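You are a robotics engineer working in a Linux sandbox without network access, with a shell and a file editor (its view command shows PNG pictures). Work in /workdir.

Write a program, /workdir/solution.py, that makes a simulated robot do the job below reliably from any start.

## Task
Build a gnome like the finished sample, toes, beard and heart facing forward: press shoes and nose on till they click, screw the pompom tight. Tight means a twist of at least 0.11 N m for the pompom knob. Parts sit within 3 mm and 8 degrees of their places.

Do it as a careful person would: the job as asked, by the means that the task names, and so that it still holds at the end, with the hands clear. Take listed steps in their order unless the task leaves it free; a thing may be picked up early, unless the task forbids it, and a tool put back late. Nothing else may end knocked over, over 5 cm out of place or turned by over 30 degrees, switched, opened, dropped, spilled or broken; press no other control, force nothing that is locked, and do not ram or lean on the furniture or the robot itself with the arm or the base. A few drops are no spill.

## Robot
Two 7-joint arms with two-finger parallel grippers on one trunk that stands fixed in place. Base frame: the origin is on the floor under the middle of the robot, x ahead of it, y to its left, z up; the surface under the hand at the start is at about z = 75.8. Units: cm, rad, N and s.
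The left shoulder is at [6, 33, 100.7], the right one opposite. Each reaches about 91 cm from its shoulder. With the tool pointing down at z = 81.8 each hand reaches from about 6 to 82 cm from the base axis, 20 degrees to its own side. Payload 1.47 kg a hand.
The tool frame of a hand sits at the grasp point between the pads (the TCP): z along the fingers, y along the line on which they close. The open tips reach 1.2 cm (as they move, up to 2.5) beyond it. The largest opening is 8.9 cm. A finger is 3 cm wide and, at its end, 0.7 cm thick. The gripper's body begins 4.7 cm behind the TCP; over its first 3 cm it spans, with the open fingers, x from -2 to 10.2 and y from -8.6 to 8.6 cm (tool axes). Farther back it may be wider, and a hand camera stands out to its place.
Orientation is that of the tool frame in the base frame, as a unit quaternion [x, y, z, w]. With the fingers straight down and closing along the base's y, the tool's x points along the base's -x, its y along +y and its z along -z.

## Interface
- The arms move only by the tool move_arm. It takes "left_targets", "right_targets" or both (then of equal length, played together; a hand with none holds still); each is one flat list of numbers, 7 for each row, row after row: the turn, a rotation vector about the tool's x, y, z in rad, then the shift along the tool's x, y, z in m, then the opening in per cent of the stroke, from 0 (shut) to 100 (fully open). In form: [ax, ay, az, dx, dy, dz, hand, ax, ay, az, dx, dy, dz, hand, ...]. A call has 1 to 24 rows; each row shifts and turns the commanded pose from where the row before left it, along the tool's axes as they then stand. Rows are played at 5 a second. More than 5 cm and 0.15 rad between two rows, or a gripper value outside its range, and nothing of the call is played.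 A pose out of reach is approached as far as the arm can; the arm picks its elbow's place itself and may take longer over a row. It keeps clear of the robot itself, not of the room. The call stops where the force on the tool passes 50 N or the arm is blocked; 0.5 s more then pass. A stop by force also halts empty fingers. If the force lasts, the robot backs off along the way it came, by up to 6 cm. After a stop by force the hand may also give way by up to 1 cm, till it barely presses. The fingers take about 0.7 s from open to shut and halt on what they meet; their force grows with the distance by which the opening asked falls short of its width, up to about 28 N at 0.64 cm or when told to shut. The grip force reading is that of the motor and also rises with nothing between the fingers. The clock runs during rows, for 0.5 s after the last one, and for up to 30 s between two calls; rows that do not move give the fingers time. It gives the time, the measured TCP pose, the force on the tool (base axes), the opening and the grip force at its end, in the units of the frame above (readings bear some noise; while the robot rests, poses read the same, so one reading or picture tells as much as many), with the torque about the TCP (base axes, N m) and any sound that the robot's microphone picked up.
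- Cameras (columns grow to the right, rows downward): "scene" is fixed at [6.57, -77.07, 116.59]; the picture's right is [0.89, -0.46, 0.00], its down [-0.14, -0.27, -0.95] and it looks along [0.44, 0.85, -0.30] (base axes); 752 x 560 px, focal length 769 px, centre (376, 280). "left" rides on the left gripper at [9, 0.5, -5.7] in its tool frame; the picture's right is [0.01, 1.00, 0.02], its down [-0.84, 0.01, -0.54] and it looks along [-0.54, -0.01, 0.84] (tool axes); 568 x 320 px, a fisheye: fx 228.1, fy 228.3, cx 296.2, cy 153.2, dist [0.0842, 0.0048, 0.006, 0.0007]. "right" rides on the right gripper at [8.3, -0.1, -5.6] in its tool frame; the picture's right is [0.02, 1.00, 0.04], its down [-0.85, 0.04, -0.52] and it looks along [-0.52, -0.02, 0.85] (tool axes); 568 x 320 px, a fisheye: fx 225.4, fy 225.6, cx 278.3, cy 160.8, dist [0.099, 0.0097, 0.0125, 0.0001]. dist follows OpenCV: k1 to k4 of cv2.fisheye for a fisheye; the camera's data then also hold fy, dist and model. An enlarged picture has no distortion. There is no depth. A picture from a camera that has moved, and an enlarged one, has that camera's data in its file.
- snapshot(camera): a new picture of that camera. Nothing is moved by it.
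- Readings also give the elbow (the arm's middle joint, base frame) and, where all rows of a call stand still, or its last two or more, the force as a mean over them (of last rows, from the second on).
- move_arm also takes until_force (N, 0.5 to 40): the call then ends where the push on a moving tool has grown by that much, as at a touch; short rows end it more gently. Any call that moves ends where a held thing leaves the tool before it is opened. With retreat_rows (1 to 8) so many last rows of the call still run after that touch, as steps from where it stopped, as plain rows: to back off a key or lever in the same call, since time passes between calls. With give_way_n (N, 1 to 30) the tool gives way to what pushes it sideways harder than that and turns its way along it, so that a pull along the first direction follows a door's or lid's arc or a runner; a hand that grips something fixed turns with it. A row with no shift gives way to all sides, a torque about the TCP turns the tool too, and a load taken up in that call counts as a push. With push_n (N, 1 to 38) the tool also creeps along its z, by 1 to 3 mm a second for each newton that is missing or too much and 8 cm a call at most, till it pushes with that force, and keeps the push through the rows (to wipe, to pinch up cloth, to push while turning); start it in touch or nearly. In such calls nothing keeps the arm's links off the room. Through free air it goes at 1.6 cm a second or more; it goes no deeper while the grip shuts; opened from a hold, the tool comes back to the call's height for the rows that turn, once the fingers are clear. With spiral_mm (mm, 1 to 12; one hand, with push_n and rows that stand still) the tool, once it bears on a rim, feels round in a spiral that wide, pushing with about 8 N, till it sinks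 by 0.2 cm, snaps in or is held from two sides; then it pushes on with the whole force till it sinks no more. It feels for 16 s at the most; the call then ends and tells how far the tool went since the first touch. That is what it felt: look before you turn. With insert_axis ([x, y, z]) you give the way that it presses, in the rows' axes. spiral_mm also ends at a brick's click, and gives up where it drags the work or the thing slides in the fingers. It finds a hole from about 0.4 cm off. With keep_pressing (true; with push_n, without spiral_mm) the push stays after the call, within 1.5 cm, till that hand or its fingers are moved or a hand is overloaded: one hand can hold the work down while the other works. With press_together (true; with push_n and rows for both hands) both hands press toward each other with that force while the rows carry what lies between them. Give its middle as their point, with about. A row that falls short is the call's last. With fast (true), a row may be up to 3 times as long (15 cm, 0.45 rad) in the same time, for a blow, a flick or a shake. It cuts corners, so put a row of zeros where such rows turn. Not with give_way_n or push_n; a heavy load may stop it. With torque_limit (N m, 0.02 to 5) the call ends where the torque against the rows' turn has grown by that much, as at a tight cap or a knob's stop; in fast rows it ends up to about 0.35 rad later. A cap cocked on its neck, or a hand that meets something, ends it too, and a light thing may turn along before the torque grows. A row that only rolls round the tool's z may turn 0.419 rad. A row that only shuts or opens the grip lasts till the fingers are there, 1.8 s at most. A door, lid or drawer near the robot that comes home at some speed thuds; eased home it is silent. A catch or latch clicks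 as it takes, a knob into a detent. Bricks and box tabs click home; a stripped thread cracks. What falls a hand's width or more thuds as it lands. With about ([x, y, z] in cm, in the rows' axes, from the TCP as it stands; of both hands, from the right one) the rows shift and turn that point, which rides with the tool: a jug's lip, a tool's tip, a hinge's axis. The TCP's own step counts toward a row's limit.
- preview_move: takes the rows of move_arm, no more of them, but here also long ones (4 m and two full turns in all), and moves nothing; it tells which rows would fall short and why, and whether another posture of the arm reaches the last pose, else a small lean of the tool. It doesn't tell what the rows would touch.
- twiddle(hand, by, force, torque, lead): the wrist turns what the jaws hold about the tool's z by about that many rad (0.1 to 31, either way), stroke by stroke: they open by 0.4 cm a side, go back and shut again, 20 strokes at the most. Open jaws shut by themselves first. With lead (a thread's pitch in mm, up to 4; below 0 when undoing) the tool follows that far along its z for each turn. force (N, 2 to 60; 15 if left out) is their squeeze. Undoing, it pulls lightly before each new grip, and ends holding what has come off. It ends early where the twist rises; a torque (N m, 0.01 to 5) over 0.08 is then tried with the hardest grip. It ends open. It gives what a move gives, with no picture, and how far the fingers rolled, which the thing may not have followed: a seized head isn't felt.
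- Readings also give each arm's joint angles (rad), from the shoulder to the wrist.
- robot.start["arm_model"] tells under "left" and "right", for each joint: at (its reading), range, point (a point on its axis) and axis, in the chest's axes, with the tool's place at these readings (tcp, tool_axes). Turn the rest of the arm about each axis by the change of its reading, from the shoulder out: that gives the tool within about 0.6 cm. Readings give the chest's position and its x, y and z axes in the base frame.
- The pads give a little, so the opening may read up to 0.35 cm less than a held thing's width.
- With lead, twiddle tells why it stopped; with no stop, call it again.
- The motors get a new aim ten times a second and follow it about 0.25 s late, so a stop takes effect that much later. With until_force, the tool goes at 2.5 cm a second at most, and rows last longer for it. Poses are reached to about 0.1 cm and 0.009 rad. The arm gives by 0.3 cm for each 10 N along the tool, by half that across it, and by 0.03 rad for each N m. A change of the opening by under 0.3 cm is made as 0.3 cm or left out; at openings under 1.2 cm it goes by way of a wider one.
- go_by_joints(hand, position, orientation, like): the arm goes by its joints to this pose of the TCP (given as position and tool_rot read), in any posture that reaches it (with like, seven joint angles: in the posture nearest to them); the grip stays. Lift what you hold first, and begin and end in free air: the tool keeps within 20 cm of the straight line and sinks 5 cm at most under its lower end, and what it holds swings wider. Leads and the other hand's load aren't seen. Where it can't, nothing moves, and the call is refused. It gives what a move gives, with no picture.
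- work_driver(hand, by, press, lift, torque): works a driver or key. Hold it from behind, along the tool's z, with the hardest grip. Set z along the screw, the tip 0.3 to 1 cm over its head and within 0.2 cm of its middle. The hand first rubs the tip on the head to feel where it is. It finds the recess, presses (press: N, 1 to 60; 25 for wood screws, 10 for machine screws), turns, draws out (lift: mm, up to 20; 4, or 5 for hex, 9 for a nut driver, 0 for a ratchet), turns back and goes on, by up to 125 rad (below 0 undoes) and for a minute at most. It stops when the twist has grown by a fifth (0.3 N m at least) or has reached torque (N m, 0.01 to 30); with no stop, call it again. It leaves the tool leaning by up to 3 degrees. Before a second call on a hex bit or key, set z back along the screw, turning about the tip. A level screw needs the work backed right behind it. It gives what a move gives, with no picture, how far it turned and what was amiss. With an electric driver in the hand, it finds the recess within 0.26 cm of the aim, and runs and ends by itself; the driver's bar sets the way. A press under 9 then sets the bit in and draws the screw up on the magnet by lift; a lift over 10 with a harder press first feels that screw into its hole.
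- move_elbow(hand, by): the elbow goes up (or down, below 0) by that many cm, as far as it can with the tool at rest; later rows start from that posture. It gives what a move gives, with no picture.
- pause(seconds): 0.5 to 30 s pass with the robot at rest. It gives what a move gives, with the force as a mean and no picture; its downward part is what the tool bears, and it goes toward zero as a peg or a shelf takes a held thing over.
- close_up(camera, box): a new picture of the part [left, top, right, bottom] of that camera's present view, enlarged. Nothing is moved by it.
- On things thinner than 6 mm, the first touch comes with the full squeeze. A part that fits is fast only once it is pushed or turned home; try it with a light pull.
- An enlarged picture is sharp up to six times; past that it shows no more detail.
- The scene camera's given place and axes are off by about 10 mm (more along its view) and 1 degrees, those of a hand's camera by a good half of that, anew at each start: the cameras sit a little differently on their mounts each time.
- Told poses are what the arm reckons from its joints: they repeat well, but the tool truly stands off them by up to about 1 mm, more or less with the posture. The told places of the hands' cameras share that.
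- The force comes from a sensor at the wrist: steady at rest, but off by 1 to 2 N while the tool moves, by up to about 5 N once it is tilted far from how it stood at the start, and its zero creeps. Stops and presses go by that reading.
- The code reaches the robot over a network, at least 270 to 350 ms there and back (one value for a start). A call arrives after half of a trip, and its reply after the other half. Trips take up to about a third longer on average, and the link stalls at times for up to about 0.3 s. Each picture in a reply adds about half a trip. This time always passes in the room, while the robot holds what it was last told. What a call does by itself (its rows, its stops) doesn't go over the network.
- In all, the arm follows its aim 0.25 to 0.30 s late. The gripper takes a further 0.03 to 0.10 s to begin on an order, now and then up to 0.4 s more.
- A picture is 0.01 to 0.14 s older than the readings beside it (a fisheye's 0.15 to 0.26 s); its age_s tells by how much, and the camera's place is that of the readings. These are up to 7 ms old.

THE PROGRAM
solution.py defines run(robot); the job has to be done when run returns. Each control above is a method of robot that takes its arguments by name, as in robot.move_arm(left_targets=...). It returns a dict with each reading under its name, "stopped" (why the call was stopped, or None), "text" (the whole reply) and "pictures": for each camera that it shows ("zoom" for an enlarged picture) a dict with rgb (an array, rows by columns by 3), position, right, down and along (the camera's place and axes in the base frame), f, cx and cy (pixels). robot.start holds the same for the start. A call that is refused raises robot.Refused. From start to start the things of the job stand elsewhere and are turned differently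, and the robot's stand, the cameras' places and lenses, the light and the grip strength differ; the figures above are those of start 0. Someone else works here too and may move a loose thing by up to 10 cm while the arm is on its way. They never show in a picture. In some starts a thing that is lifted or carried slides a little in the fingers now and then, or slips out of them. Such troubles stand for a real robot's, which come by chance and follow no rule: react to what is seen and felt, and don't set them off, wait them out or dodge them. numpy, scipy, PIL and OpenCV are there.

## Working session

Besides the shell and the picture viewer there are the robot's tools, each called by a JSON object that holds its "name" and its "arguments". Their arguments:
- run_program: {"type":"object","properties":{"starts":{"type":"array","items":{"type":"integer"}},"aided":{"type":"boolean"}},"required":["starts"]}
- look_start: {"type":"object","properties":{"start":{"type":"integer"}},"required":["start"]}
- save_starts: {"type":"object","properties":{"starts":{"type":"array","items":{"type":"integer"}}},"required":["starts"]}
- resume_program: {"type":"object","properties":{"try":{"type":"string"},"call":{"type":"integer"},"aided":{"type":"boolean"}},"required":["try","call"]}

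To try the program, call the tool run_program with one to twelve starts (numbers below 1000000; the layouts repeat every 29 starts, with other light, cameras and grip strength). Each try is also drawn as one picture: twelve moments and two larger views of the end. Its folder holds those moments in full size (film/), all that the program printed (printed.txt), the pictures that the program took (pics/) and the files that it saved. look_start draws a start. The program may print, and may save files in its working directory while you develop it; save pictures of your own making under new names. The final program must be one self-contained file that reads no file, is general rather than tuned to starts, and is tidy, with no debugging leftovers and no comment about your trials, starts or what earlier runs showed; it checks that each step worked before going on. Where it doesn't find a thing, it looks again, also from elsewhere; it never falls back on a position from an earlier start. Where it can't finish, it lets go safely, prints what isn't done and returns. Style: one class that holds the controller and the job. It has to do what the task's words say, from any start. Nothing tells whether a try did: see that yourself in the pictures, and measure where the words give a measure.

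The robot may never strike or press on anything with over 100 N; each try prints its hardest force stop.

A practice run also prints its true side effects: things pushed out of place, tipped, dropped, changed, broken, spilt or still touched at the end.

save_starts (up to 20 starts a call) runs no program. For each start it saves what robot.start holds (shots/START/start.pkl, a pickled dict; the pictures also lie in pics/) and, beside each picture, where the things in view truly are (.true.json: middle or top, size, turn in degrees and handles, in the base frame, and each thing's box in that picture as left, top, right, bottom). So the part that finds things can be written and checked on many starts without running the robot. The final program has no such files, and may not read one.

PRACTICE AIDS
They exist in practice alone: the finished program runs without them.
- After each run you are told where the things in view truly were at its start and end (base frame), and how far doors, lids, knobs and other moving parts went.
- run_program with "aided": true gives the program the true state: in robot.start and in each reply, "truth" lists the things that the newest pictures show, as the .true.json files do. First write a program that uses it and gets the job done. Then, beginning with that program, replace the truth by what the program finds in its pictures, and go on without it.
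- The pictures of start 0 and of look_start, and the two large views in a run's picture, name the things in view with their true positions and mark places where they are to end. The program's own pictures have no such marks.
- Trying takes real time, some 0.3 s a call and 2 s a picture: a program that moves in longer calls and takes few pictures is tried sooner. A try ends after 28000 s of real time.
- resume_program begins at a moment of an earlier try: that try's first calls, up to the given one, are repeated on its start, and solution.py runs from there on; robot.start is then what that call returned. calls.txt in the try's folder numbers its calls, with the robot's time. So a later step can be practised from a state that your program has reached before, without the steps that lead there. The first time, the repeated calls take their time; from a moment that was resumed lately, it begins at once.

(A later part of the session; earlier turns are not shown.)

```bash
cd /workdir/dev; sed -n 720,1020p job.py
```

```text
        goal = self.pose(name) @ grasp.tool
        self.exit[hand] = self.leaving(name, take.way)(goal)
        self.withdraw(hand)
        self.glide(hand, shifted(goal, 0.6 * unit((self.aim[hand] - goal)[:3, 3])))
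        if room(place_balls(goal[None], hand_balls(grasp.width)[1]), cKDTree(np.zeros((1, 3))), self.table)[0] < 0.1:
            self.settle(hand, shifted(goal, 0.25 * UP))
            self.feed(hand, shifted(goal, -0.15 * UP), 1.2, 0.1)
        else:
            self.settle(hand, goal)
        if abs(self.grip(hand, 0) - grasp.width) > min(0.5, grasp.width / 2):
            self.grip(hand, grasp.width + spare)
            raise Trouble("missed the %s" % kind(name))
        self.attach(name, hand)
        self.exit[hand] = take.way(self.aim[hand]) if spare < SPARE else shifted(self.aim[hand], 7 * UP)
        self.check_hold(name, fresh=True)

    def leaving(self, name, way):
        """The empty hand's way from the part to free air: the upright heart is in the way of fingers that rise."""
        return OFF_HEART if name == "heart" and self.parent[name] == "base" else way

    def release(self, name, parent, way):
        hand = self.parent[name]
        self.ease(hand)
        self.attach(name, parent)
        self.grip(hand, self.width(hand) + 0.8)
        self.exit[hand] = self.leaving(name, way)(self.aim[hand])
        self.withdraw(hand)

    def bring(self, name, give):
        """Takes up the part, unless it is held, and carries it to where it is lowered from."""
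        if self.parent[name] != give.hand:
            self.grasp(name, give.before)
            self.glide(give.hand, self.exit[give.hand])
            self.glance(OTHER[give.hand])
        self.travel(give.hand, give.way(self.holding(name, give.pose)), give.joints)

    def set_down(self, name, put):
        """Brings the part to a resting place, by feel from higher up if it is unclear how it is held."""
        self.bring(name, put)
        hand, above = put.hand, 1.8
        try:
            self.check_hold(name)
        except Trouble:
            above = 5.0
        goal = self.holding(name, put.pose)
        self.exit[hand] = shifted(goal, 5.5 * UP)
        self.withdraw(hand)
        for aside in FEELING if put.pose[2, 3] > self.table + 6 and name == "beard" else FEELING[:1]:
            self.settle(hand, shifted(goal, 2 * aside + above * UP))
            self.feed(hand, shifted(goal, 2 * aside - 0.6 * UP), 2.5, 0.25)
            if self.tool(hand)[2, 3] < goal[2, 3] + 0.7:
                return self.release(name, None, put.way)
        self.release(name, None, put.way)
        raise Trouble("the %s does not lie as it should" % kind(name))

    def insert(self, name, give):
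        """Starts the held part on its peg or rod, or in its hole, feeling round if it does not go."""
        hand, entry = give.hand, ENTRIES[kind(name)]
        self.check_hold(name)
        self.measure(host(name), self.look_twice(hand, host(name)))
        if name == "pompom":
            self.spin(hand, self.turn_left(hand) - 5.2)
        self.exit[hand] = give.way(self.holding(name, self.seated(name)))
        self.withdraw(hand)
        self.glide(hand, self.holding(name, self.seated(name) @ frame((entry + 0.8) * UP)))
        for attempt, aside in enumerate(FEELING[:1] + FEELING):
            if attempt == (name != "heart") and not self.load(OTHER[hand]):
                self.post_watcher(name)
            self.sight(name)
            if np.linalg.norm(turn_of((self.local[name] @ give.grasp.tool)[:3, :3])[:2]) > 0.25:
                raise Trouble("the %s has tipped in the fingers" % kind(name))
            seat = self.seated(name)
            self.settle(hand, self.holding(name, seat @ frame(aside + (entry + 0.3) * UP)))
            self.feed(hand, shifted(self.aim[hand], -0.95 * seat[:3, 2]), 2.5)
            if self.height(name) < entry - 0.3:
                return
            self.move(hand, shifted(self.aim[hand], 0.8 * seat[:3, 2]))
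        raise Trouble("the %s does not go on" % kind(name))

    def lower(self, name, give):
        """Slides the part down to its seat and lets it go; the hat just above it, so as not to turn the beard."""
        hand = give.hand
        if self.height(name) > 2:
            self.glide(hand, shifted(self.aim[hand], (0.7 - self.height(name)) * UP))
        self.square(name)
        self.feed(hand, shifted(self.aim[hand], ((0.25 if name == "hat" else -0.8) - self.height(name)) * UP), 8 if name == "heart" else 2)
        if self.height(name) > 0.7:
            raise Trouble("the %s does not go down" % kind(name))
        self.release(name, "base", give.way)

    def square(self, name):
        """Turns the held part about its seat's axis till it faces forward."""
        if SYMMETRY[kind(name)] < 3:
            self.check_hold(name)
            pose, hand = self.pose(name), self.parent[name]
            self.move(hand, pose @ frame(rotation=yawed(yaw_of(inverse(pose) @ self.seated(name)))) @ inverse(pose) @ self.aim[hand])

    def press(self, name, give):
        """Presses the part onto its peg till it clicks: in the grip, and then harder with the shut fingertips."""
        hand, clicks = give.hand, self.clicks
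        borne = BORNE * self.state[OTHER[hand] + "_grasp_force"] if name == "nose" else 38
        self.square(name)
        self.feed(hand, shifted(self.aim[hand], -(self.height(name) + 1.1) * self.seat(name)[:3, 2]), min(borne - 3, 15))
        if self.clicks > clicks:
            self.clicked.add(name)
        self.release(name, host(name), give.way)
        if name not in self.clicked:
            self.push_home(name, hand, borne)

    def push_home(self, name, hand, limit):
        """Presses on the very top of the part with the edge of the shut fingertips, which does not turn it."""
        self.attach(name, host(name), self.seated(name))
        self.measure(name, self.look_twice(hand, name))
        if abs(yaw_of(inverse(self.seated(name)) @ self.pose(name))) > 3.5:
            raise Trouble("the %s has turned on its peg" % kind(name))
        top, axis, clicks = carry(self.pose(name), 2.5 * UP), self.seat(name)[:3, 2], self.clicks
        lean = np.arcsin(-axis @ self.aim[hand][:3, 0])
        side = np.sign(lean if name == "nose" else self.pose(name)[:3, 0] @ self.aim[hand][:3, 0]) or 1
        self.grip(hand, 0)
        leaning = self.aim[hand] @ frame(rotation=turn([0, -side * max(rad(14) - side * lean, 0), 0]))
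        if name != "nose" and self.clear_to(hand, leaning):
            self.move(hand, leaning, rest=0)
            self.exit[hand] = leaning
        self.settle(hand, frame(top, self.aim[hand][:3, :3]) @ frame((-1.45 * side * (name != "nose" or abs(lean) > 0.08), 0, -fingertip(0))))
        self.feed(hand, shifted(self.aim[hand], -(1.2 + limit / 9) * axis), limit, 0.3)
        if self.clicks > clicks:
            self.clicked.add(name)
        self.withdraw(hand)

    def squeeze(self):
        """Presses the nose home between the jaws, with the beard back on its stand."""
        take, clicks = cheapest(self.takes("beard", SQUEEZING_GRASPS)), self.clicks
        if not take:
            raise Trouble("no hand gets round the beard and the nose")
        self.grasp("beard", take)
        if self.clicks > clicks:
            self.clicked.add("nose")
        self.release("beard", None, take.way)
        self.clear_hands()

    def steady(self, hand):
        """Presses the base onto the table with the shut fingers, if the hand can get there; tells whether it does."""
        sweep = carry(self.tool(OTHER[hand]), lathe((12, -11), (12, -2)))
        tree = cKDTree(np.vstack([self.obstacles().data, sweep]))
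        hold = cheapest(self.extend(holds(STEADYING_GRASPS, [hand]), alike("body", self.pose("base")), backed(6), tree, 0))
        if hold:
            self.grip(hand, 0)
            self.travel(hand, hold.way(hold.pose @ hold.grasp.tool), hold.joints)
            self.glide(hand, hold.pose @ hold.grasp.tool)
        return bool(hold) and self.bear_down(hand)

    def bear_down(self, hand):
        return self.feed(hand, shifted(self.aim[hand], -2.6 * UP), 17, 0.3) > 10

    def turn_left(self, hand):
        """How far the wrist can still turn clockwise."""
        return 2.8 + self.arm[hand].side * self.joints(hand)[6]

    def spin(self, hand, angle, **options):
        count = 1 + int(abs(angle) / 0.4)
        return self.play(hand, [[0, 0, angle / count, 0, 0, 0]] * count, self.aim[hand] @ frame(rotation=turn([0, 0, angle])), **options)

    def regrip(self, hand):
        """Lets go of the pompom, turns the wrist back and takes it again, centred on the rod and clear of the hat."""
        self.grip(hand, self.width(hand) + 1.4)
        self.spin(hand, self.turn_left(hand) - 5.5)
        self.settle(hand, frame((self.seat("pompom") @ GRASPS["pompom"][0].tool)[:3, 3], self.aim[hand][:3, :3]))
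        if self.grip(hand, 0) < 2.5:
            self.grip(hand, 4)
            raise Trouble("the pompom is not on the rod")

    def screw(self, give, steadied):
        """Screws the pompom down stroke by stroke, and tightens it till the wrist feels enough twist at rest."""
        hand, zero, push, firm = give.hand, self.twist(give.hand), 3 if steadied else 8, 0
        self.attach("pompom", "base")
        try:
            for _ in range(14):
                if self.turn_left(hand) < 2:
                    self.regrip(hand)
                if self.spin(hand, self.turn_left(hand) - 0.9, rest=0, push_n=push, torque_limit=0.08):
                    if steadied:
                        self.bear_down(OTHER[hand])
                    for _ in range(10):
                        self.spin(hand, 0.07, rest=0, **{} if steadied else {"push_n": push})
                        firm += self.twist(hand) - zero >= TIGHT
                        if firm == 2:
                            return
            raise Trouble("the pompom does not get tight")
        finally:
            self.grip(hand, self.width(hand) + 1.4)
            self.exit[hand] = give.way(self.aim[hand])
            self.withdraw(hand)

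    def inspect(self, name):
        """Checks by pictures from two sides that the part sits right, and that those before it still do."""
        holder, views = host(name), []
        self.attach(name, holder, self.seated(name))
        parts = [part for part in self.family(holder)[1:] if self.faults[part] < 3]
        telling = [part for part in parts if part not in ("body", "beard", "hat")] or [name]
        points = np.array([self.surface([part]).mean(0) for part in telling])
        hand = "left" if points[:, 1].mean() > 0 else "right"
        for aside in (-40, 40):
            self.watch(hand, telling, points, [yaw_of(self.pose(holder)) + 180 + aside], 50)
            views.append(self.look(hand, self.surface(self.family(holder)), 1.0))
        self.park(hand)
        self.measure(holder, views)
        for part in parts:
            self.done.discard(part)
            self.faults[part] += 1
            self.measure(part, views)
            off = inverse(self.seated(part)) @ self.pose(part)
            if part in self.clicked and abs(yaw_of(off)) > 8:
                print("the %s has clicked on askew" % kind(part))
            if np.linalg.norm(off[:3, 3]) < 0.3 and abs(yaw_of(off)) < 5 or part in self.clicked:
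                self.attach(part, host(part), self.seated(part) @ frame(rotation=off[:3, :3]))
                self.done.add(part)
                self.faults[part] -= 1

    def make_way(self, name):
        """Moves what keeps the part from its seat: what was stacked on it, the base, or the part itself."""
        if self.parent[name]:
            if self.parent["hat"] is None or self.parent["pompom"]:
                raise Trouble("no hand gets at the %s" % kind(name))
            self.done.discard("hat")
            self.set_down("hat", self.plan_rest("hat", self.to_seat("hat", holds(GRASPS["hat"]))))
        elif name != "nose" and self.seat_cost(name) == np.inf:
            self.set_down("base", self.plan_base(name))
        else:
            takes = self.takes(name, GRASPS[kind(name)] + SHIFTING_GRASPS.get(kind(name), []))
            self.set_down(name, self.plan_rest(name, takes or self.level_takes(name)))
        self.clear_hands()

    def stand_up(self, name):
        """Turns a fallen part toward its feet, or takes the beard back to its stand, and looks how it has come to lie."""
        tree, grasps = cKDTree(self.surface(self.family(name), name)), ROLLING_GRASPS[kind(name)]
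        gaps = room(place_balls(np.array([grasp.tool for grasp in grasps]), np.vstack(hand_balls(grasps[0].width))), tree)
        takes = self.takes(name, [grasp for grasp, gap in zip(grasps, gaps) if gap > -0.12])
        self.set_down(name, self.plan_rest(name, takes) if name == "beard" else self.plan_righting(name, takes + self.level_takes(name)))
        self.clear_hands()
        if not self.on_stand(name) and not self.examine(name, carry(self.pose(name), MIDDLES[kind(name)])):
            raise Trouble("the %s has rolled off" % kind(name))

    def install(self, name):
        """Fits one part, or makes way for it if no hand can bring it to its seat."""
        for part in (host(name), name):
            if self.fallen(part):
                return self.stand_up(part)
        hold, give = self.plan_meeting() if name == "nose" else (None, cheapest(self.to_seat(name, self.takes(name, GRASPS[kind(name)]))))
        if not give or name == "hat" and self.seat_cost(name) == np.inf:
            return self.make_way(name)
        if hold:
            self.bring("beard", hold)
            self.check_hold("beard")
        if self.parent[name]:
            self.grasp(name, give)
        else:
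            self.bring(name, give)
            self.insert(name, give)
        if name == "pompom":
            self.screw(give, self.steady(OTHER[give.hand]))
        else:
            (self.press if name in CLICKING else self.lower)(name, give)
        self.clear_hands()
        if name == "nose" and name not in self.clicked:
            self.squeeze()
        if name in CLICKING - self.clicked:
            raise Trouble("the %s did not click" % kind(name))
        self.done.add(name)
        self.inspect(name)

    def clear_hands(self):
        """Sets down what the hands hold and parks them."""
        for hand in sorted(HANDS, key=lambda hand: ("beard" in self.load(hand), bool(self.load(hand)))):
            self.withdraw(hand)
            for name in self.load(hand)[:1]:
                self.set_down(name, self.plan_rest(name, holds([Grasp(inverse(self.local[name]), round(self.width(hand), 1), 0)], [hand])))
            self.park(hand)

    def build(self):
        tries, unsure = Counter(), True
        while (name := next((name for name in SEATS if name not in self.done), None)) and tries[name] < 14:
            tries[name] += 1
            try:
                self.surveyed = False
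                if unsure:
                    self.clear_hands()
                    if self.parent[name] is None and name in ("nose", "pompom"):
                        self.attach(name, None, NOWHERE)
                    self.survey()
                unsure = True
                self.install(name)
                unsure = False
            except Trouble as trouble:
                tries[name] += 6 * isinstance(trouble, Lost)
                print("%s: %s" % (name, trouble))
        print("not done: " + ", ".join(name for name in SEATS if name not in self.done) if name else "the gnome is built")
```

```bash
cd /workdir/dev; cat aid.py rundev.py mk.sh lg.sh st.py mkres.py ld.py ed.py; ls ../runs | tail -5; ls ../runs/*26* | head -20
```

```text
import pickle,time,traceback
np.set_printoptions(suppress=True,linewidth=200,precision=2)
def column(xy,z0,z1,r):
    return lathe(*[(0.01,z1),(r,z1),(r,z0)],at=frame((*xy,0)),sides=int(8+r*8))
KEYS={'log slice base':'base','gnome body':'body','gnome beard':'beard','gnome hat':'hat','heart pick':'heart','gnome shoe':'shoe','gnome nose':'nose','pompom knob':'pompom','finished sample gnome':'sample','drying stand':'stand','sample sign':'sign'}
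def truth_poses(T):
    out={}
    for t in T:
        key=KEYS.get(t['name'])
        if key is None or 'size' not in t: continue
        if key=='shoe': key='shoe2' if 'shoe1' in out else 'shoe1'
        p=frame((*t['centre'][:2],t['foot_top_z'][0]),yawed(t['yaw']-90))
        if key[:4]=='shoe': p=p@frame((-0.65,0,0))
        if key=='beard': p=p@frame((-0.6,0,4.3))
        if key=='heart': p=frame(t['centre'],p[:3,:3]@ALONG_X)@frame((0,0,-5.95))
        out[key]=p
    return out

class Dev(GnomeBuilder):
    def __init__(self,robot):
        self.log,self.pics,self.fits,self.n,self.marks,self.ids=[],[],[],0,[],[]
        self.out=open('log.txt','w'); self.truth=None
        super().__init__(robot)
    def say(self,*a): print('#%d t%.0f'%(self.n,self.state['t']),*a,file=self.out,flush=True)
    def call(self,control,**a):
        self.n+=1
        try: stopped=super().call(control,**a)
        except Refusal as e: self.say('-- refused',e,a if control!='move_arm' else ''); raise
        r=self.state
        self.log.append((self.n,control,a,{k:v for k,v in r.items() if k not in('pictures','text','truth')}))
        extra=[l[:110] for l in r['text'].split('\n') if l.strip() and not l.startswith(('stops so far','head pan','t:','left_','right_','chest','left joints','right joints'))]
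        if extra:
            h=a.get('hand') or ('left' if 'left_targets' in a else 'right'); self.show(h,'   '+control[:4],extra)
        return stopped
    def show(self,h,tag='',extra=()):
        r=self.state
        self.say(tag,h[0],np.array(r[h+'_position']),'F',r[h+'_contact_force'],'tw %.2f'%self.twist(h),'w',r[h+'_grip_width'],*extra)
    def picture(self,hand,middle,half):
        zoom=self.robot.close_up
        class R:
            def close_up(_,**a): r=zoom(**a); self.truth=r.get('truth'); return r
        robot,self.robot=self.robot,R()
        try: v=super().picture(hand,middle,half)
        finally: self.robot=robot
        self.n+=1; self.ids.append(v.rgb)
        if any(t['name'] in KEYS and 'size' in t and t['centre'][2]<60 for t in self.truth or []): raise SystemError('on the floor')
        self.pics.append(dict(jpg=cv2.imencode('.jpg',v.rgb[...,::-1],[1,92])[1],pose=v.pose,f=v.f,centre=v.centre,tag='#%d'%self.n,hand=hand,tool={h:self.tool(h) for h in HANDS},width={h:self.width(h) for h in HANDS},fixed=hand in self.fix,balls=self.posed(OTHER[hand],self.joints(OTHER[hand]))[1][0,7:20],truth=self.truth))
        return v
    def against(self,name,pose):
        P=[p for n,p in truth_poses(self.truth or []).items() if kind(n)==kind(name)]
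        T=[t for t in self.truth or [] if KEYS.get(t['name'])==kind(name) and 'size' in t]
        if not T: return ''
        c=carry(pose,CENTRES[kind(name)]); t=min(T,key=lambda t:np.linalg.norm(c-t['centre']))
        return 'err %s'%(c-t['centre']).round(1)+(' %.0f'%((yaw_of(pose)-t['yaw']+270)%360-180) if SYMMETRY[kind(name)]<3 else '')
    def refine(self,name,views,spread,about,swell=0.0,guesses=()):
        before=self.pose(name); f=super().refine(name,views,spread,about,swell,guesses)
        idx=[[k for k,p in enumerate(self.ids) if p is v.rgb][0] for v in views]
        self.fits.append(dict(name=name,idx=idx,before=before,fit=tuple(f),spread=spread,about=about,swell=swell,poses={n:self.pose(n) for n in THINGS},family=self.family(name),eyes=[v.pose for v in views]))
        d=inverse(before)@f.pose
        self.say('  fit%d'%(len(self.fits)-1),name,self.parent[name],f.pose[:3,3].round(2),'%.1f'%yaw_of(f.pose),'d',d[:3,3].round(2),np.degrees(turn_of(d[:3,:3])).round(1),'sup %.2f len %.0f'%f[2:],self.against(name,f.pose))
        return f
    def identify(self,name,views):
        super().identify(name,views); self.say('  found',name,self.pose(name)[:3,3],'%.0f'%yaw_of(self.pose(name)),'up',self.pose(name)[2,:3])
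    def tour(self,hand,ahead):
        v=super().tour(hand,ahead); self.say('  tour',hand,'edge %.0f table %.2f'%(self.edge[hand],self.table)); return v
    def feed(self,hand,goal,limit,step=0.2):
        k=len(self.log); p0=self.tool(hand)[:3,3]; f0=self.force(hand); ax=unit((goal-self.aim[hand])[:3,3])
        push=super().feed(hand,goal,limit,step)
        self.say('  feed',' '.join('%.2f:%.0f'%((r[hand+'_position']-p0)@ax,(f0-r[hand+'_contact_force'])@ax) for *_,r in self.log[k:]),*['h %.2f'%self.height(n) for n in self.load(hand)[:1]])
        return push
    def spin(self,hand,angle,**o):
        s=super().spin(hand,angle,**o)
        if angle>0: self.show(hand,'  spin %.2f'%angle)
        return s
    def mark(self,what):
        self.say('==',what)
        self.marks.append((self.n,pickle.dumps({k:getattr(self,k) for k in 'aim exit opening lens mount fix edge table floor parent local clutter bench faults swell clicks clicked done snags'.split() if k!='lens'})))
    def install(self,name):
        self.mark(name)
        try: super().install(name)
        except Trouble as e: self.say('!!',e); raise
    surveys=0; most=5
    def survey(self):
        self.surveys+=1
        if self.surveys>self.most: raise SystemError('too many surveys')
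        super().survey()
    def post_watcher(self,name): self.say('-- watcher'); super().post_watcher(name); self.say('  shift',self.watcher)
    def examine(self,name,point):
        k=len(self.pics); ok=super().examine(name,point); p=self.pose(name)
        T=[(t['centre'],t.get('tilt')) for t in self.truth or [] if KEYS.get(t['name'])==kind(name) and 'size' in t]
        self.fits.append(dict(name=name,idx=list(range(k,len(self.pics))),before=frame(point),fit=(p,0,0,0),poses={n:self.pose(n) for n in THINGS},family=self.family(name)))
        self.say('-- examine%d'%(len(self.fits)-1),name,point.round(1),ok,carry(p,CENTRES[kind(name)]).round(1),'tilt %.0f'%np.degrees(np.arccos(np.clip(p[2,2],-1,1))),'true',T); return ok
    def inspect(self,name): self.say('  inspect'); super().inspect(name)
    def squeeze(self): self.say('-- squeeze'); return super().squeeze()
    def grip(self,hand,opening):
        w=super().grip(hand,opening)
        if opening==0 and w>.2: self.show(hand,'  grip',['G',self.state[hand+'_grasp_force'],'tilt %.0f'%np.degrees(np.arcsin(-self.tool(hand)[2,0]))])
        return w
    def clear_hands(self):
        try: super().clear_hands()
        except Trouble as e: self.say('!! clear',e); raise
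    def set_down(self,name,takes):
        self.say('-- set down',name); super().set_down(name,takes)
    def save(self):
        pickle.dump({'pics':self.pics,'log':self.log,'truth':self.robot.start.get('truth'),'fix':self.fix,'mount':self.mount,'fits':self.fits,'marks':self.marks,'lens':{h:{k:v for k,v in l.items() if k!='rgb'} for h,l in self.lens.items()}},open('data.pkl','wb'))
CENTRES={'base':(0,0,10.72),'sample':(0,0,11.5),'body':(0,0,3.3),'hat':(0,0,4.4),'beard':(.55,0,-.85),'heart':(0,0,5.95),'shoe':(.65,0,1.05),'nose':(0,0,1),'pompom':(0,0,1.4)}
def run(robot):
    c=Dev(robot)
    try: c.build()
    except SystemError as e: print(e)
    finally: c.say('end'); c.save()
#!/bin/sh
cd /workdir/dev; cat core.py vis.py geo.py det.py job.py "$@" > ../solution.py
#!/bin/sh
# compact log: lg.sh run start
sed -e 's/stops so far: [0-9]*, the hardest at [0-9]* N//' /workdir/runs/$(printf %03d $1)_start$2/log.txt | grep -vE '^#[0-9]+ t[0-9]+ +(move|go_b) .* w [0-9.]+ *$' | grep -v ' found ' | sed -e 's/  */ /g; s/-0\. /0 /g; s/0\. /0 /g; s/\[ /[/g; s/ \]/]/g' | cut -c1-170
# one line per start: tries per insertion, troubles, weakest supports
import sys,re,glob
for f in sorted(glob.glob(f'/workdir/runs/{int(sys.argv[1]):03d}_start*/log.txt')):
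    o=f.split('start')[1][:-8]+':'; 
    for l in open(f):
        w=l.split()
        if w[2]=='==': o+=' |'+w[3][:2]+w[3][-1]
        elif w[2]=='feed' and w[-2]=='h':
            o+='x' if int(w[-3].split(':')[1])>=2 and .6<float(w[-1])<19.6 else '.'
        elif w[2]=='!!': o+=' <%s %s>'%(w[0],' '.join(w[3:])[:34])
        elif w[2]=='--': o+='['+w[3][:2]+']'
        elif 'snap' in l: o+='*'
        elif w[2][:3]=='fit':
            s=float(w[w.index('sup')+1])
            if s<.66: o+=' (%s %s %.2f)'%(w[2][3:],w[3][:3],s)
    print(o)
# mkres.py RUN START MARK script.py : solution.py that revives the builder at that mark (resume at the printed call); script defines go(c)
import sys,pickle,glob,base64,numpy as np
run,s,k=map(int,sys.argv[1:4]); d=pickle.load(open(f'/workdir/runs/{run:03d}_start{s}/data.pkl','rb')); n,blob=d['marks'][k]
st=pickle.load(open(f'/workdir/shots/{s%29}/start.pkl','rb'))
lens=d.get('lens') or {h:{k:v for k,v in st['pictures'][h].items() if k!='rgb'} for h in ('left','right')}
src=''.join(open(f'/workdir/dev/{f}.py').read() for f in 'core vis geo det job aid drops drop'.split())
src+='\nimport base64\nSAVED=pickle.loads(base64.b64decode(%r))\n'%base64.b64encode(pickle.dumps((pickle.loads(blob),lens,d['truth'])))+open(sys.argv[4]).read()+'''
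def run(robot):
    state,lens,truth=SAVED
    robot.start['pictures']={h:dict(l,rgb=np.zeros((320,568,3),np.uint8)) for h,l in lens.items()}; robot.start['truth']=truth
    c=Drop(robot); c.__dict__.update(state); c.n=%d; c.drops={}
    try: go(c)
    except SystemError as e: print(e)
    finally: c.say('end'); c.save()
'''%n
open('/workdir/solution.py','w').write(src); print('resume at',n,[m[0] for m in d['marks']])
import sys,pickle,glob; sys.path.insert(0,'/workdir')
exec(compile(''.join(open(f'/workdir/dev/{f}.py').read() for f in 'core vis geo det job aid'.split()),'/workdir/solution.py','exec'))
from mont import mont
def load(run,start='*'):
    d=pickle.load(open(glob.glob(f'/workdir/runs/{int(run):03d}_start{start}/data.pkl')[0],'rb'))
    for p in d['pics']:
        pose=p['pose'] if p['fixed'] or p['hand'] not in d['fix'] else p['pose']@d['fix'][p['hand']]
        p['view']=View(cv2.imdecode(p['jpg'],1)[...,::-1].copy(),pose,p['f'],p['centre'],[b for h in HANDS for b in hand_blockers(p['tool'][h],p['width'][h])[6*(h==p['hand']):]]+[ball_blocker(b) for b in p.get('balls',[])])
    return d
def show(ims,out='a',cols=4,h=None,labels=None):
    o=[]
    for k,im in enumerate(ims):
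        im=np.ascontiguousarray(im[...,::-1]).copy()
        if labels is not None: cv2.putText(im,str(labels[k]),(4,22),0,0.7,(0,255,0),2)
        o.append(im)
    mont(o,f'/workdir/pics/{out}.png',cols,h)
def bright(im,gain): return (255*(im/255.)**(1/gain)).astype(np.uint8)
def showp(P,idx,out='a',cols=4,h=None,gain=1):
    show([bright(P[i]['view'].rgb,gain) for i in idx],out,cols,h,[f"{i} {P[i]['tag']}" for i in idx])
def rect(view,o,a,b,ra,rb,ppc=30,grid=1.0,gain=1.0):
    u=np.arange(ra[0],ra[1],1/ppc); v=np.arange(rb[1],rb[0],-1/ppc)
    X=np.array(o)+u[None,:,None]*np.array(a)+v[:,None,None]*np.array(b)
    uv=project(view,X).astype(np.float32)
    im=bright(cv2.remap(view.rgb,uv[...,0],uv[...,1],cv2.INTER_CUBIC),gain)
    if grid:
        ov=im.copy()
        for k in np.arange(np.ceil(ra[0]/grid),ra[1]/grid):
            x=int(round((k*grid-ra[0])*ppc)); cv2.line(ov,(x,0),(x,len(v)),(0,255,255) if k else (255,0,0),1)
        for k in np.arange(np.ceil(rb[0]/grid),rb[1]/grid):
            y=int(round((rb[1]-k*grid)*ppc)); cv2.line(ov,(0,y),(len(u),y),(0,255,255) if k else (255,0,0),1)
        im=cv2.addWeighted(im,0.75,ov,0.25,0)
        st=max(1,int(np.ceil(34/(ppc*grid))))
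        for k in np.arange(np.ceil(ra[0]/grid),ra[1]/grid):
            if k%st==0: cv2.putText(im,'%g'%round(k*grid,2),(int((k*grid-ra[0])*ppc)-6,len(v)-4),0,0.4,(255,255,0),1)
        for k in np.arange(np.ceil(rb[0]/grid),rb[1]/grid):
            if k%st==0: cv2.putText(im,'%g'%round(k*grid,2),(0,int((rb[1]-k*grid)*ppc)+4),0,0.4,(255,255,0),1)
    return im
def fit_case(d,k):
    """shape and covered views of logged fit k"""
    f=d['fits'][k]; P=f['poses']; back=inverse(P[f['name']])
    shape=[moved(p,back@P[n]) for n in f['family'] for p in SHAPES[kind(n)]]
    oth=[moved(p,P[n]) for n in P if n not in f['family'] and not np.allclose(P[n],NOWHERE) for p in SHAPES[kind(n)]+BULK.get(n,[])]
    oth+=[moved(p,P['heart']) for p in BULK['heart']]
    V=[d['pics'][i]['view'] for i in f['idx']]
    return f,shape,[v._replace(covers=v.covers+oth,pose=e) for v,e in zip(V,f.get('eyes',[v.pose for v in V]))]
def drawn(view,shape,poses,gain=1.5):
    im=bright(view.rgb,gain).copy()
    for pose,col in zip(poses,[(0,255,0),(255,0,255),(0,255,255)]):
        for p in project(view,seen_outline(view,[moved(q,pose) for q in shape],0.12)[0]):
            cv2.circle(im,tuple(np.rint(p*16).astype(int).tolist()),16,col,-1,cv2.LINE_AA,4)
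    return im
def showf(d,ks,out='a',cols=4,h=None,gain=1.5):
    ims,lab=[],[]
    for k in ks:
        f,shape,views=fit_case(d,k)
        for v,i in zip(views,f['idx']): ims.append(drawn(v,shape,[f['fit'][0]],gain)); lab.append(f"f{k} {d['pics'][i]['tag']}")
    show(ims,out,cols,h,lab)
def calls(d,a,b):
    for n,c,arg,r in d['log']:
        if a<=n<=b:
            h=arg.get('hand') or ('left' if 'left_targets' in arg else 'right'); R=Rotation.from_quat(r[h+'_tool_rot']).as_matrix()
            print(n,'t%.0f'%r['t'],c[:4],h[0],np.array(r[h+'_position']),'z',R[:,2].round(2),'F',r[h+'_contact_force'],'w',r[h+'_grip_width'],r[h+'_grasp_force'],r.get('heard') or '',(r['stopped'] or '')[:50])
def story(d,names,tol=0.25,ytol=2.5):
    """changes of the true places over the pictures"""
    last={}
    for p in d['pics']:
        o=''
        for t in p['truth'] or []:
            k=KEYS.get(t['name'])
            if k in names and 'size' in t:
                if k not in last or np.linalg.norm(np.subtract(t['centre'],last[k]['centre']))>tol or abs((t['yaw']-last[k]['yaw']+180)%360-180)>ytol:
                    last[k]=t; o+=' %s%s %.0f'%(k,t['centre'],t['yaw'])
        if o: print(p['tag'],o)
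def revive(run,s,k):
    """a builder in the state of mark k"""
    import os; d=load(run,s); n,blob=d['marks'][k]; st=pickle.load(open(f'/workdir/shots/{s%29}/start.pkl','rb'))
    r=[r for m,c,a,r in d['log'] if m<=n][-1]; st['chest position']=r['chest position']
    class R: start=st
    c=GnomeBuilder(R); c.state=r; c.__dict__.update(pickle.loads(blob)); return c,d
def misses(d,k,gain=1.2,size=800):
    f,shape,views=fit_case(d,k); dbg={}; fit=fit_pose(shape,f['fit'][0],views,[.002]*3+[.02]*3+[.01],None,f['fit'][1],dbg); i=0; ims=[]
    for v,(P,N) in zip(views,dbg['keep']):
        z=size/568; im=cv2.resize(bright(v.rgb,gain),None,fx=z,fy=z)
        for p,g,t in zip(project(v,P),dbg['good'][i:],dbg['top'][i:]):
            cv2.circle(im,tuple(np.rint(((p+.5)*z-.5)*16).astype(int).tolist()),14,(0,255,0) if g else (255,0,0) if t>4 else (0,80,255),-1,cv2.LINE_AA,4)
        i+=len(P); ims.append(im)
    return ims
def sub(f,a,b,n=1):
    s=open(f).read(); assert s.count(a)>=1,(f,a); assert n!=1 or s.count(a)==1,(f,a,s.count(a)); open(f,'w').write(s.replace(a,b))
def between(f,a,b,new):
    s=open(f).read(); i=s.index(a); j=s.index(b,i) if b else len(s); open(f,'w').write(s[:i]+new+s[j:])
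026_start318
026_start340
026_start341
026_start342
026_start343
../runs/026_start315:
calls.txt
data.pkl
film
film.png
log.txt
pics
printed.txt
solution.py

../runs/026_start316:
calls.txt
data.pkl
film
film.png
log.txt
pics
printed.txt
solution.py
```

```bash
cd /workdir/dev; cat geo.py; sed -n 1,75p vis.py
```

```text
FULL = 8.88
TABLE = 75.8
MAT = 0.3
NOWHERE = np.eye(4)
ROUGH_HAND = np.array([(0, 0, -1, 3.5), (0, 4, -6, 4.5), (0, -4, -6, 4.5), (0, 0, -12, 6), (9, 0, -8, 2.5), (0, 3.5, -1, 3), (0, -3.5, -1, 3)])

def box_balls(box):
    """Balls (x, y, z, radius) that fill a rounded box."""
    radius = box[6] + min(box[3:6].min(), 0.5)
    spans = [np.linspace(-half, half, 1 + int(np.ceil(2 * half / max(1.2 * radius, 0.6) - 1e-6))) for half in box[3:6] + box[6] - radius]
    centres = np.stack(np.meshgrid(*spans), -1).reshape(-1, 3) + box[:3]
    return np.c_[centres, np.full(len(centres), radius)]

@lru_cache
def hand_balls(opening):
    """The hand as balls in the tool frame: its body, and its fingers."""
    filled = [box_balls(box) for box in hand_boxes(opening)]
    return np.vstack([filled[k] for k in (0, 1, 2, 3, 4, 5, 9, 13)]), np.vstack([filled[k] for k in (6, 7, 8, 10, 11, 12)])

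def place_balls(tools, balls):
    centres = balls[:, :3] @ tools[:, :3, :3].transpose(0, 2, 1) + tools[:, None, :3, 3]
    return np.concatenate([centres, np.broadcast_to(balls[:, 3:], centres.shape[:2] + (1,))], 2)

def room(balls, tree, floor=-np.inf):
    """The least gap from each set of balls to the tree's points and to the floor."""
    gap = np.minimum(tree.query(balls[..., :3], distance_upper_bound=11)[0], balls[..., 2] - floor)
    return (gap - balls[..., 3]).min(-1, initial=9)

def thinned(points, spacing):
    return points[np.unique(np.floor(points / spacing), axis=0, return_index=True)[1]]

def skin(pieces):
    """Points all over the surface of the pieces."""
    triangles = np.vstack([piece.points[ConvexHull(piece.points).simplices] for piece in pieces])
    shares = np.array([(a, b, 8 - a - b) for a in range(9) for b in range(9 - a)]) / 8
    return thinned((shares @ triangles).reshape(-1, 3), 0.4)

SLICE = turned((7.1, 0), (7.1, 2.15))
BULK = {"heart": [block((0, 0, 9.9), np.array((0.7, 0.25, 1.3)))], "base": [SLICE], "sample": [SLICE, turned((6.5, 2.2), (4, 11.5))]}
SKINS = {name: skin(shape + BULK.get(name, [])) for name, shape in SHAPES.items()}

MIDDLES = {name: (points.min(0) + points.max(0)) / 2 for name, points in SKINS.items()}

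def lying_poses(name, balance, headings):
    """The poses in which the part, balanced at that point, can come to rest after tipping toward these headings."""
    planes = ConvexHull(np.vstack([piece.points for piece in SHAPES[name]]) - balance).equations
    downs = np.array([pointing(heading, tilt)[:, 2] for tilt in (0, 180, *range(45, 180, 15)) for heading in headings])
    for _ in range(3):
        faces = planes[(downs @ (planes[:, :3] / -planes[:, 3:]).T).argmax(1)]
        downs = faces[:, :3]
    poses = []
    for *down, depth in faces:
        if all(pose[2, :3] @ down > -0.98 for pose in poses):
            rotation = turn([0, np.arccos(np.clip(-down[2], -1, 1)), 0]) @ turn([0, 0, -np.arctan2(down[1], down[0])])
            poses.append(frame(-depth * UP - rotation @ balance, rotation))
    return poses

LYING = {"shoe": lying_poses("shoe", (0.5, 0, 0.85), (90, 270)), "beard": lying_poses("beard", (0.6, 0, 0.8), range(0, 360, 30)),
         "nose": lying_poses("nose", (0, 0, 0.9), [0]), "pompom": lying_poses("pompom", (0, 0, 1.3), [0]),
         "body": lying_poses("body", (0, 0, 3.3), [0]), "hat": lying_poses("hat", (0, 0, 3.1), [0]), "heart": [frame((0, 0, 0.6), ALONG_X)]}

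Grasp = namedtuple("Grasp", "tool width cost")

def pinch(width, height, lowest, heading, tilt, cost=0.0, ahead=0.0, at=np.eye(4)):
    """A grasp across a part's z axis at that height, with the fingertips no lower than `lowest`."""
    sin, cos = abs(np.sin(rad(tilt))), np.cos(rad(tilt))
    depth = (height - lowest - (1.5 - ahead * np.sign(tilt)) * sin + 0.45 * (sin + cos - 1)) / cos
    rotation = pointing(heading, tilt)
    return Grasp(at @ frame(height * UP - rotation @ [ahead, 0, fingertip(width) - depth], rotation), width, cost)

def stick_grasp(tilt):
    """The corners of the fingers on the heart's stick, so that it can be stood up."""
    rotation = pointing(180, tilt)
    corner = rotation @ [-1.05, 0, fingertip(0.6) - 0.45]
    return Grasp(frame([0, 0, 6.6] - corner, rotation), 0.6, abs(tilt - 45) / 60)

def rolling_grasps(width, centre, depth, headings):
    """Grasps from all round closing lines through that point, which lies that deep between the pads."""
    return [Grasp(frame(centre, pointing(heading, tilt)) @ frame((ahead, 0, depth - fingertip(width))), width, abs(ahead) / 3)
            for heading, tilt, ahead in product(headings, range(0, 360, 12), (-0.9, 0, 0.9))]

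def level_grasps(name, pose):
    """Grasps from above with a level closing line, in whatever pose the part lies."""
    points, grasps = carry(pose, np.vstack([piece.points for piece in SHAPES[name][:2]])), []
    for heading in range(0, 360, 15):
        across = points @ yawed(heading)[:, 1]
        near, far = (points[np.abs(across - end) < 0.04].mean(0) for end in (across.min(), across.max()))
        askew = np.arccos(min(unit(far - near) @ yawed(heading)[:, 1], 1))
        grasps += [Grasp(inverse(pose) @ tool, width, cost + 0.5 + 5 * askew)
                   for tool, width, cost in rolling_grasps(round(5 * np.ptp(across)) / 5, (near + far) / 2, 0.5, [heading]) if tool[2, 2] < -0.6 and width < 7]
    return grasps

GRASPS = {
    "shoe": [pinch(2.5, 1.1, 0.3, 180, tilt, abs(tilt - 5) / 40, 0.005 * tilt - 0.1) for tilt in (0, 7, 14, 21)]
            + [pinch(2.5, 1.1, 0.3, 0, tilt, 0.5 + abs(tilt) / 40, 0.1) for tilt in (0, -7, -14)],
    "nose": [pinch(2.2, 0.9, 0.3, 0, tilt, abs(tilt) / 40, 0.03 * tilt) for tilt in (0, 12, -12, 24, -24)],
    "pompom": [pinch(3.0, 1.3, 0.4, 0, 0)],
    "body": [pinch(5.6, 3.9, 2.3, 0, tilt, abs(tilt - 42) / 50, -0.3) for tilt in (38, 42, 46, 50)],
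    "hat": [pinch(4.2, 4.8, 4.2, 0, tilt, abs(tilt) / 20) for tilt in (0, 10, -10)],
    "beard": [pinch(5.6, 1.7, 0.6, back + off, tilt, abs(tilt - 42) / 50 + abs(off) / 100, -0.3)
              for back in (0, 180) for off in (0, 15, -15, 30, -30) for tilt in (38, 42, 46)],
    "heart": [stick_grasp(tilt) for tilt in (45, 35, 55)],
}
NOSE_GRASPS = [pinch(5.6, 1.5, 0.55, heading, tilt, abs(tilt) / 50) for heading in (0, 180) for tilt in (0, 12, -12, 24, -24)]
ROD_GRASPS = [pinch(0.8, 18.5, 17.5, heading, tilt, abs(tilt) / 50, 0.02 * tilt) for heading in range(0, 360, 30) for tilt in (15, -15, 35, -35)]
SQUEEZING_GRASPS = [pinch(7.9, 1.4, 0.4, heading, tilt, abs(tilt) / 50, at=frame((1.2, 0, 0))) for heading in (90, 270) for tilt in (0, 12, -12, 24, -24)]
SHIFTING_GRASPS = {
    "shoe": [pinch(2.5, 1.1, 0.3, heading, tilt, abs(tilt) / 50, 0.02 * tilt) for heading, tilt in ((0, 14), (0, 28), (180, -14), (180, -28))]
            + [pinch(3.8, 1.1, 0.35, heading, tilt, 0.8 + abs(tilt) / 50, 0.03 * tilt, frame((0.65, 0, 0)))
               for heading in (90, 270) for tilt in (0, 12, -12, 24, -24)],
    "pompom": [pinch(3.0, 1.3, 0.4, 0, tilt, abs(tilt) / 50, 0.025 * tilt) for tilt in (15, -15, 30, -30)],
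    "hat": [pinch(4.2, 4.8, 3.9, 0, tilt, abs(tilt) / 20, 0.025 * tilt) for tilt in (25, -25)],
    "body": [pinch(5.6, 4.9, 3.6, 0, tilt, abs(tilt) / 50) for tilt in (0, 20, -20)],
    "beard": NOSE_GRASPS,
    "heart": [pinch(0.6, 0.6, 0.25, heading, 0, 0.3, at=frame((0.6, 0, along), ALONG_X.T)) for heading in (0, 180) for along in (6.5, 4.5)],
}
ROLLING_GRASPS = {
    "shoe": rolling_grasps(3.8, (0.65, 0, 0.7), 0.5, (90, 270)),
    "nose": rolling_grasps(2.2, (0, 0, 0.9), 0.5, [0]),
    "pompom": rolling_grasps(3.0, (0, 0, 1.3), 0.6, [0]),
    "body": rolling_grasps(5.6, (0, 0, 3.3), 1.2, [0]),
    "hat": rolling_grasps(5.8, (0, 0, 1.1), 0.8, [0]),
    "beard": rolling_grasps(5.6, (0, 0, 1.6), 0.8, [back + off for back in (0, 180) for off in (0, 20, -20, 40, -40)]),
}
STEADYING_GRASPS = [pinch(0.0, 2.8, 2.8, heading, tilt, abs(abs(tilt) - 30) / 50, 1.2 * np.sign(tilt), frame((5.4, 0, 0)))
                    for heading in range(0, 360, 45) for tilt in (30, -30, -45) if tilt * np.cos(rad(heading)) < 1]

def kind(name):
    return name.rstrip("12")

def alike(name, pose):
    """The poses in which the part looks the same."""
    count = SYMMETRY[kind(name)]
    return np.array([pose @ frame(rotation=yawed(360 * k / count)) for k in range(count)])

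def penalty(margin, enough):
    return np.where(margin > 0, np.maximum(1 - margin / enough, 0) ** 2, np.inf)

def raised(height, axis=UP):
    """The way along the axis by that much."""
    return lambda tools: shifted(tools, height * axis)

def backed(length, rise=0):
    """The way back along the fingers, and up."""
    return lambda tools: shifted(tools, rise * UP) @ frame((0, 0, -length))

Piece = namedtuple("Piece", "points planes centre radius")

def convex(*clouds):
    points = np.vstack(clouds)
    centre = (points.min(0) + points.max(0)) / 2
    return Piece(points, np.unique(ConvexHull(points).equations.round(4), axis=0), centre, np.linalg.norm(points - centre, axis=1).max())

def moved(piece, pose):
    return Piece(carry(pose, piece.points), piece.planes @ inverse(pose), carry(pose, piece.centre), piece.radius)

def lathe(*profile, at=np.eye(4), sides=36):
    """Points on a solid turned about z; the profile lists (radius, height)."""
    rings = np.vstack([np.linspace(a, b, 2 + int(np.hypot(*np.subtract(b, a)) / 0.8))[:-1] for a, b in zip(profile, profile[1:])] + [profile[-1]])
    angles = np.linspace(0, 2 * np.pi, sides, endpoint=False)
    return carry(at, np.stack(np.broadcast_arrays(rings[:, :1] * np.cos(angles), rings[:, :1] * np.sin(angles), rings[:, 1:]), -1).reshape(-1, 3))

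def turned(*profile, **options):
    return convex(lathe(*profile, **options))

def disc(radius, height, **options):
    return turned((radius, height - 0.005), (radius, height + 0.005), **options)

def bead(radius, middle):
    angles = np.linspace(np.arccos(middle / radius), np.pi - 0.05, 14)
    return turned(*zip(radius * np.sin(angles), middle - radius * np.cos(angles)))

def block(centre, half):
    return convex(np.array(list(np.ndindex(2, 2, 2))) * 2 * np.asarray(half) - half + centre)

def strand(degrees):
    length = 4.35 - 2.75 * abs(degrees) / 60
    rings = [(2.85, 0.35, 0.2), (3.35, -0.6, 0.42), (3.4, -0.55 * length, 0.4), (3.25, -length, 0.08)]
    return convex(*[lathe((size, z), at=frame(rotation=yawed(degrees)) @ frame((out, 0, 0)), sides=8) for out, z, size in rings])

def lobe(side):
    edge = [(0, 8.25), (1.15, 9.5), (1.62, 10), (1.92, 10.5), (2, 10.9), (1.85, 11.4), (1.5, 11.75), (1.05, 11.87), (0.5, 11.7), (0.2, 11.4), (-0.1, 10.85), (-0.1, 8.5)]
    return convex([(x, side * y, z) for x in (-0.6, 0.6) for y, z in edge])

ALONG_X = turn([0, np.pi / 2, 0])
PEGS = {"shoe1": frame((4.6, 2.0, 2.2)), "shoe2": frame((4.6, -2.0, 2.2))}
SOCKET = frame((1.02, 5.6, 0))
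TOE = frame((1.49, 0, 0))
SHAPES = {
    "base": [turned((0.395, 2.2), (0.395, 20.2)), turned((0.37, 20.2), (0.39, 21.25), (0.3, 21.4)), disc(0.31, 2.2, at=SOCKET),
             *[turned((0.3, 0), (0.3, 0.72), (0.18, 0.9), at=peg) for peg in PEGS.values()]],
    "shoe": [turned((1.16, 0), (1.25, 0.2), (1.25, 1.1), (1.09, 1.6), (0.69, 1.95), (0.02, 2.1)),
             turned((0.9, 0), (1.04, 0.19), (1.05, 0.8), (0.8, 1.3), at=TOE), disc(0.8, 1.3, at=TOE), disc(0.32, 0)],
    "nose": [bead(1.095, 0.9), disc(0.32, 0)],
    "pompom": [bead(1.495, 1.3), disc(0.43, 0)],
    "body": [turned((2.4, 0), (2.7, 0.5), (2.8, 2), (2.8, 4.5), (2.68, 5.95), (2.35, 6.6)), disc(2.35, 6.6), disc(0.46, 6.6), disc(2.4, 0), disc(0.46, 0)],
    "hat": [turned((2.8, 0), (2.9, 0.1), (2.9, 1.45)), turned((2.88, 1.45), (0.95, 8.6), (0.8, 8.8)), disc(0.8, 8.8), disc(0.46, 8.8)],
    "beard": [turned((2.6, 0), (2.8, 0.2), (2.8, 2.4), (2.6, 2.6)), disc(0.46, 2.6), disc(0.46, 0),
              turned((0.3, 3.1), (0.3, 3.72), (0.18, 3.9), at=frame((0, 0, 1.4), ALONG_X)),
              turned((0.63, 2.7), (0.63, 3.1), at=frame((0, 0, 1.4), ALONG_X)), *map(strand, range(-60, 61, 12))],
    "heart": [turned((0.2, 0), (0.3, 0.15), (0.3, 8.5)), lobe(-1), lobe(1)],
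    "stand": [turned((0.95, -6.8), (0.95, -0.05)), turned((0.35, 0), (0.35, 1.4))],
}
SEATS = {**PEGS, "body": frame((0, 0, 2.2)), "nose": frame((3.1, 0, 1.4), ALONG_X), "beard": frame((0, 0, 8.8)),
         "heart": SOCKET @ frame((0, 0, 0.65)), "hat": frame((0, 0, 11.4)), "pompom": frame((0, 0, 20.2))}
ENTRIES = {"shoe": 0.9, "nose": 0.9, "heart": 1.55, **{name: 21.4 - SEATS[name][2, 3] for name in ("body", "beard", "hat", "pompom")}}
SYMMETRY = {"base": 1, "sample": 1, "shoe": 1, "beard": 1, "heart": 2, "body": 24, "hat": 24, "nose": 24, "pompom": 24}
SHAPES["sample"] = [moved(piece, SEATS[name]) for name in ("hat", "pompom", "heart") for piece in SHAPES[name]]

def outline(view, points, spacing):
    """Points along the silhouette of a convex cloud, and their outward normals."""
    eye = view.pose[:3, 3]
    points = points[(points - eye) @ view.pose[:3, 2] > 3]
    if len(points) < 4:
        return np.zeros((0, 3)), np.zeros((0, 3))
    corners = points[cv2.convexHull(project(view, points).astype(np.float32), returnPoints=False)[:, 0]]
    edges = np.roll(corners, -1, 0) - corners
    normals = cross(edges, unit(corners - eye))
    gone = np.r_[0, np.cumsum(np.linalg.norm(normals, axis=1))]
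    place = np.interp(np.arange(spacing / 2, gone[-1], spacing), gone, np.arange(len(gone)))
    edge = place.astype(int)
```

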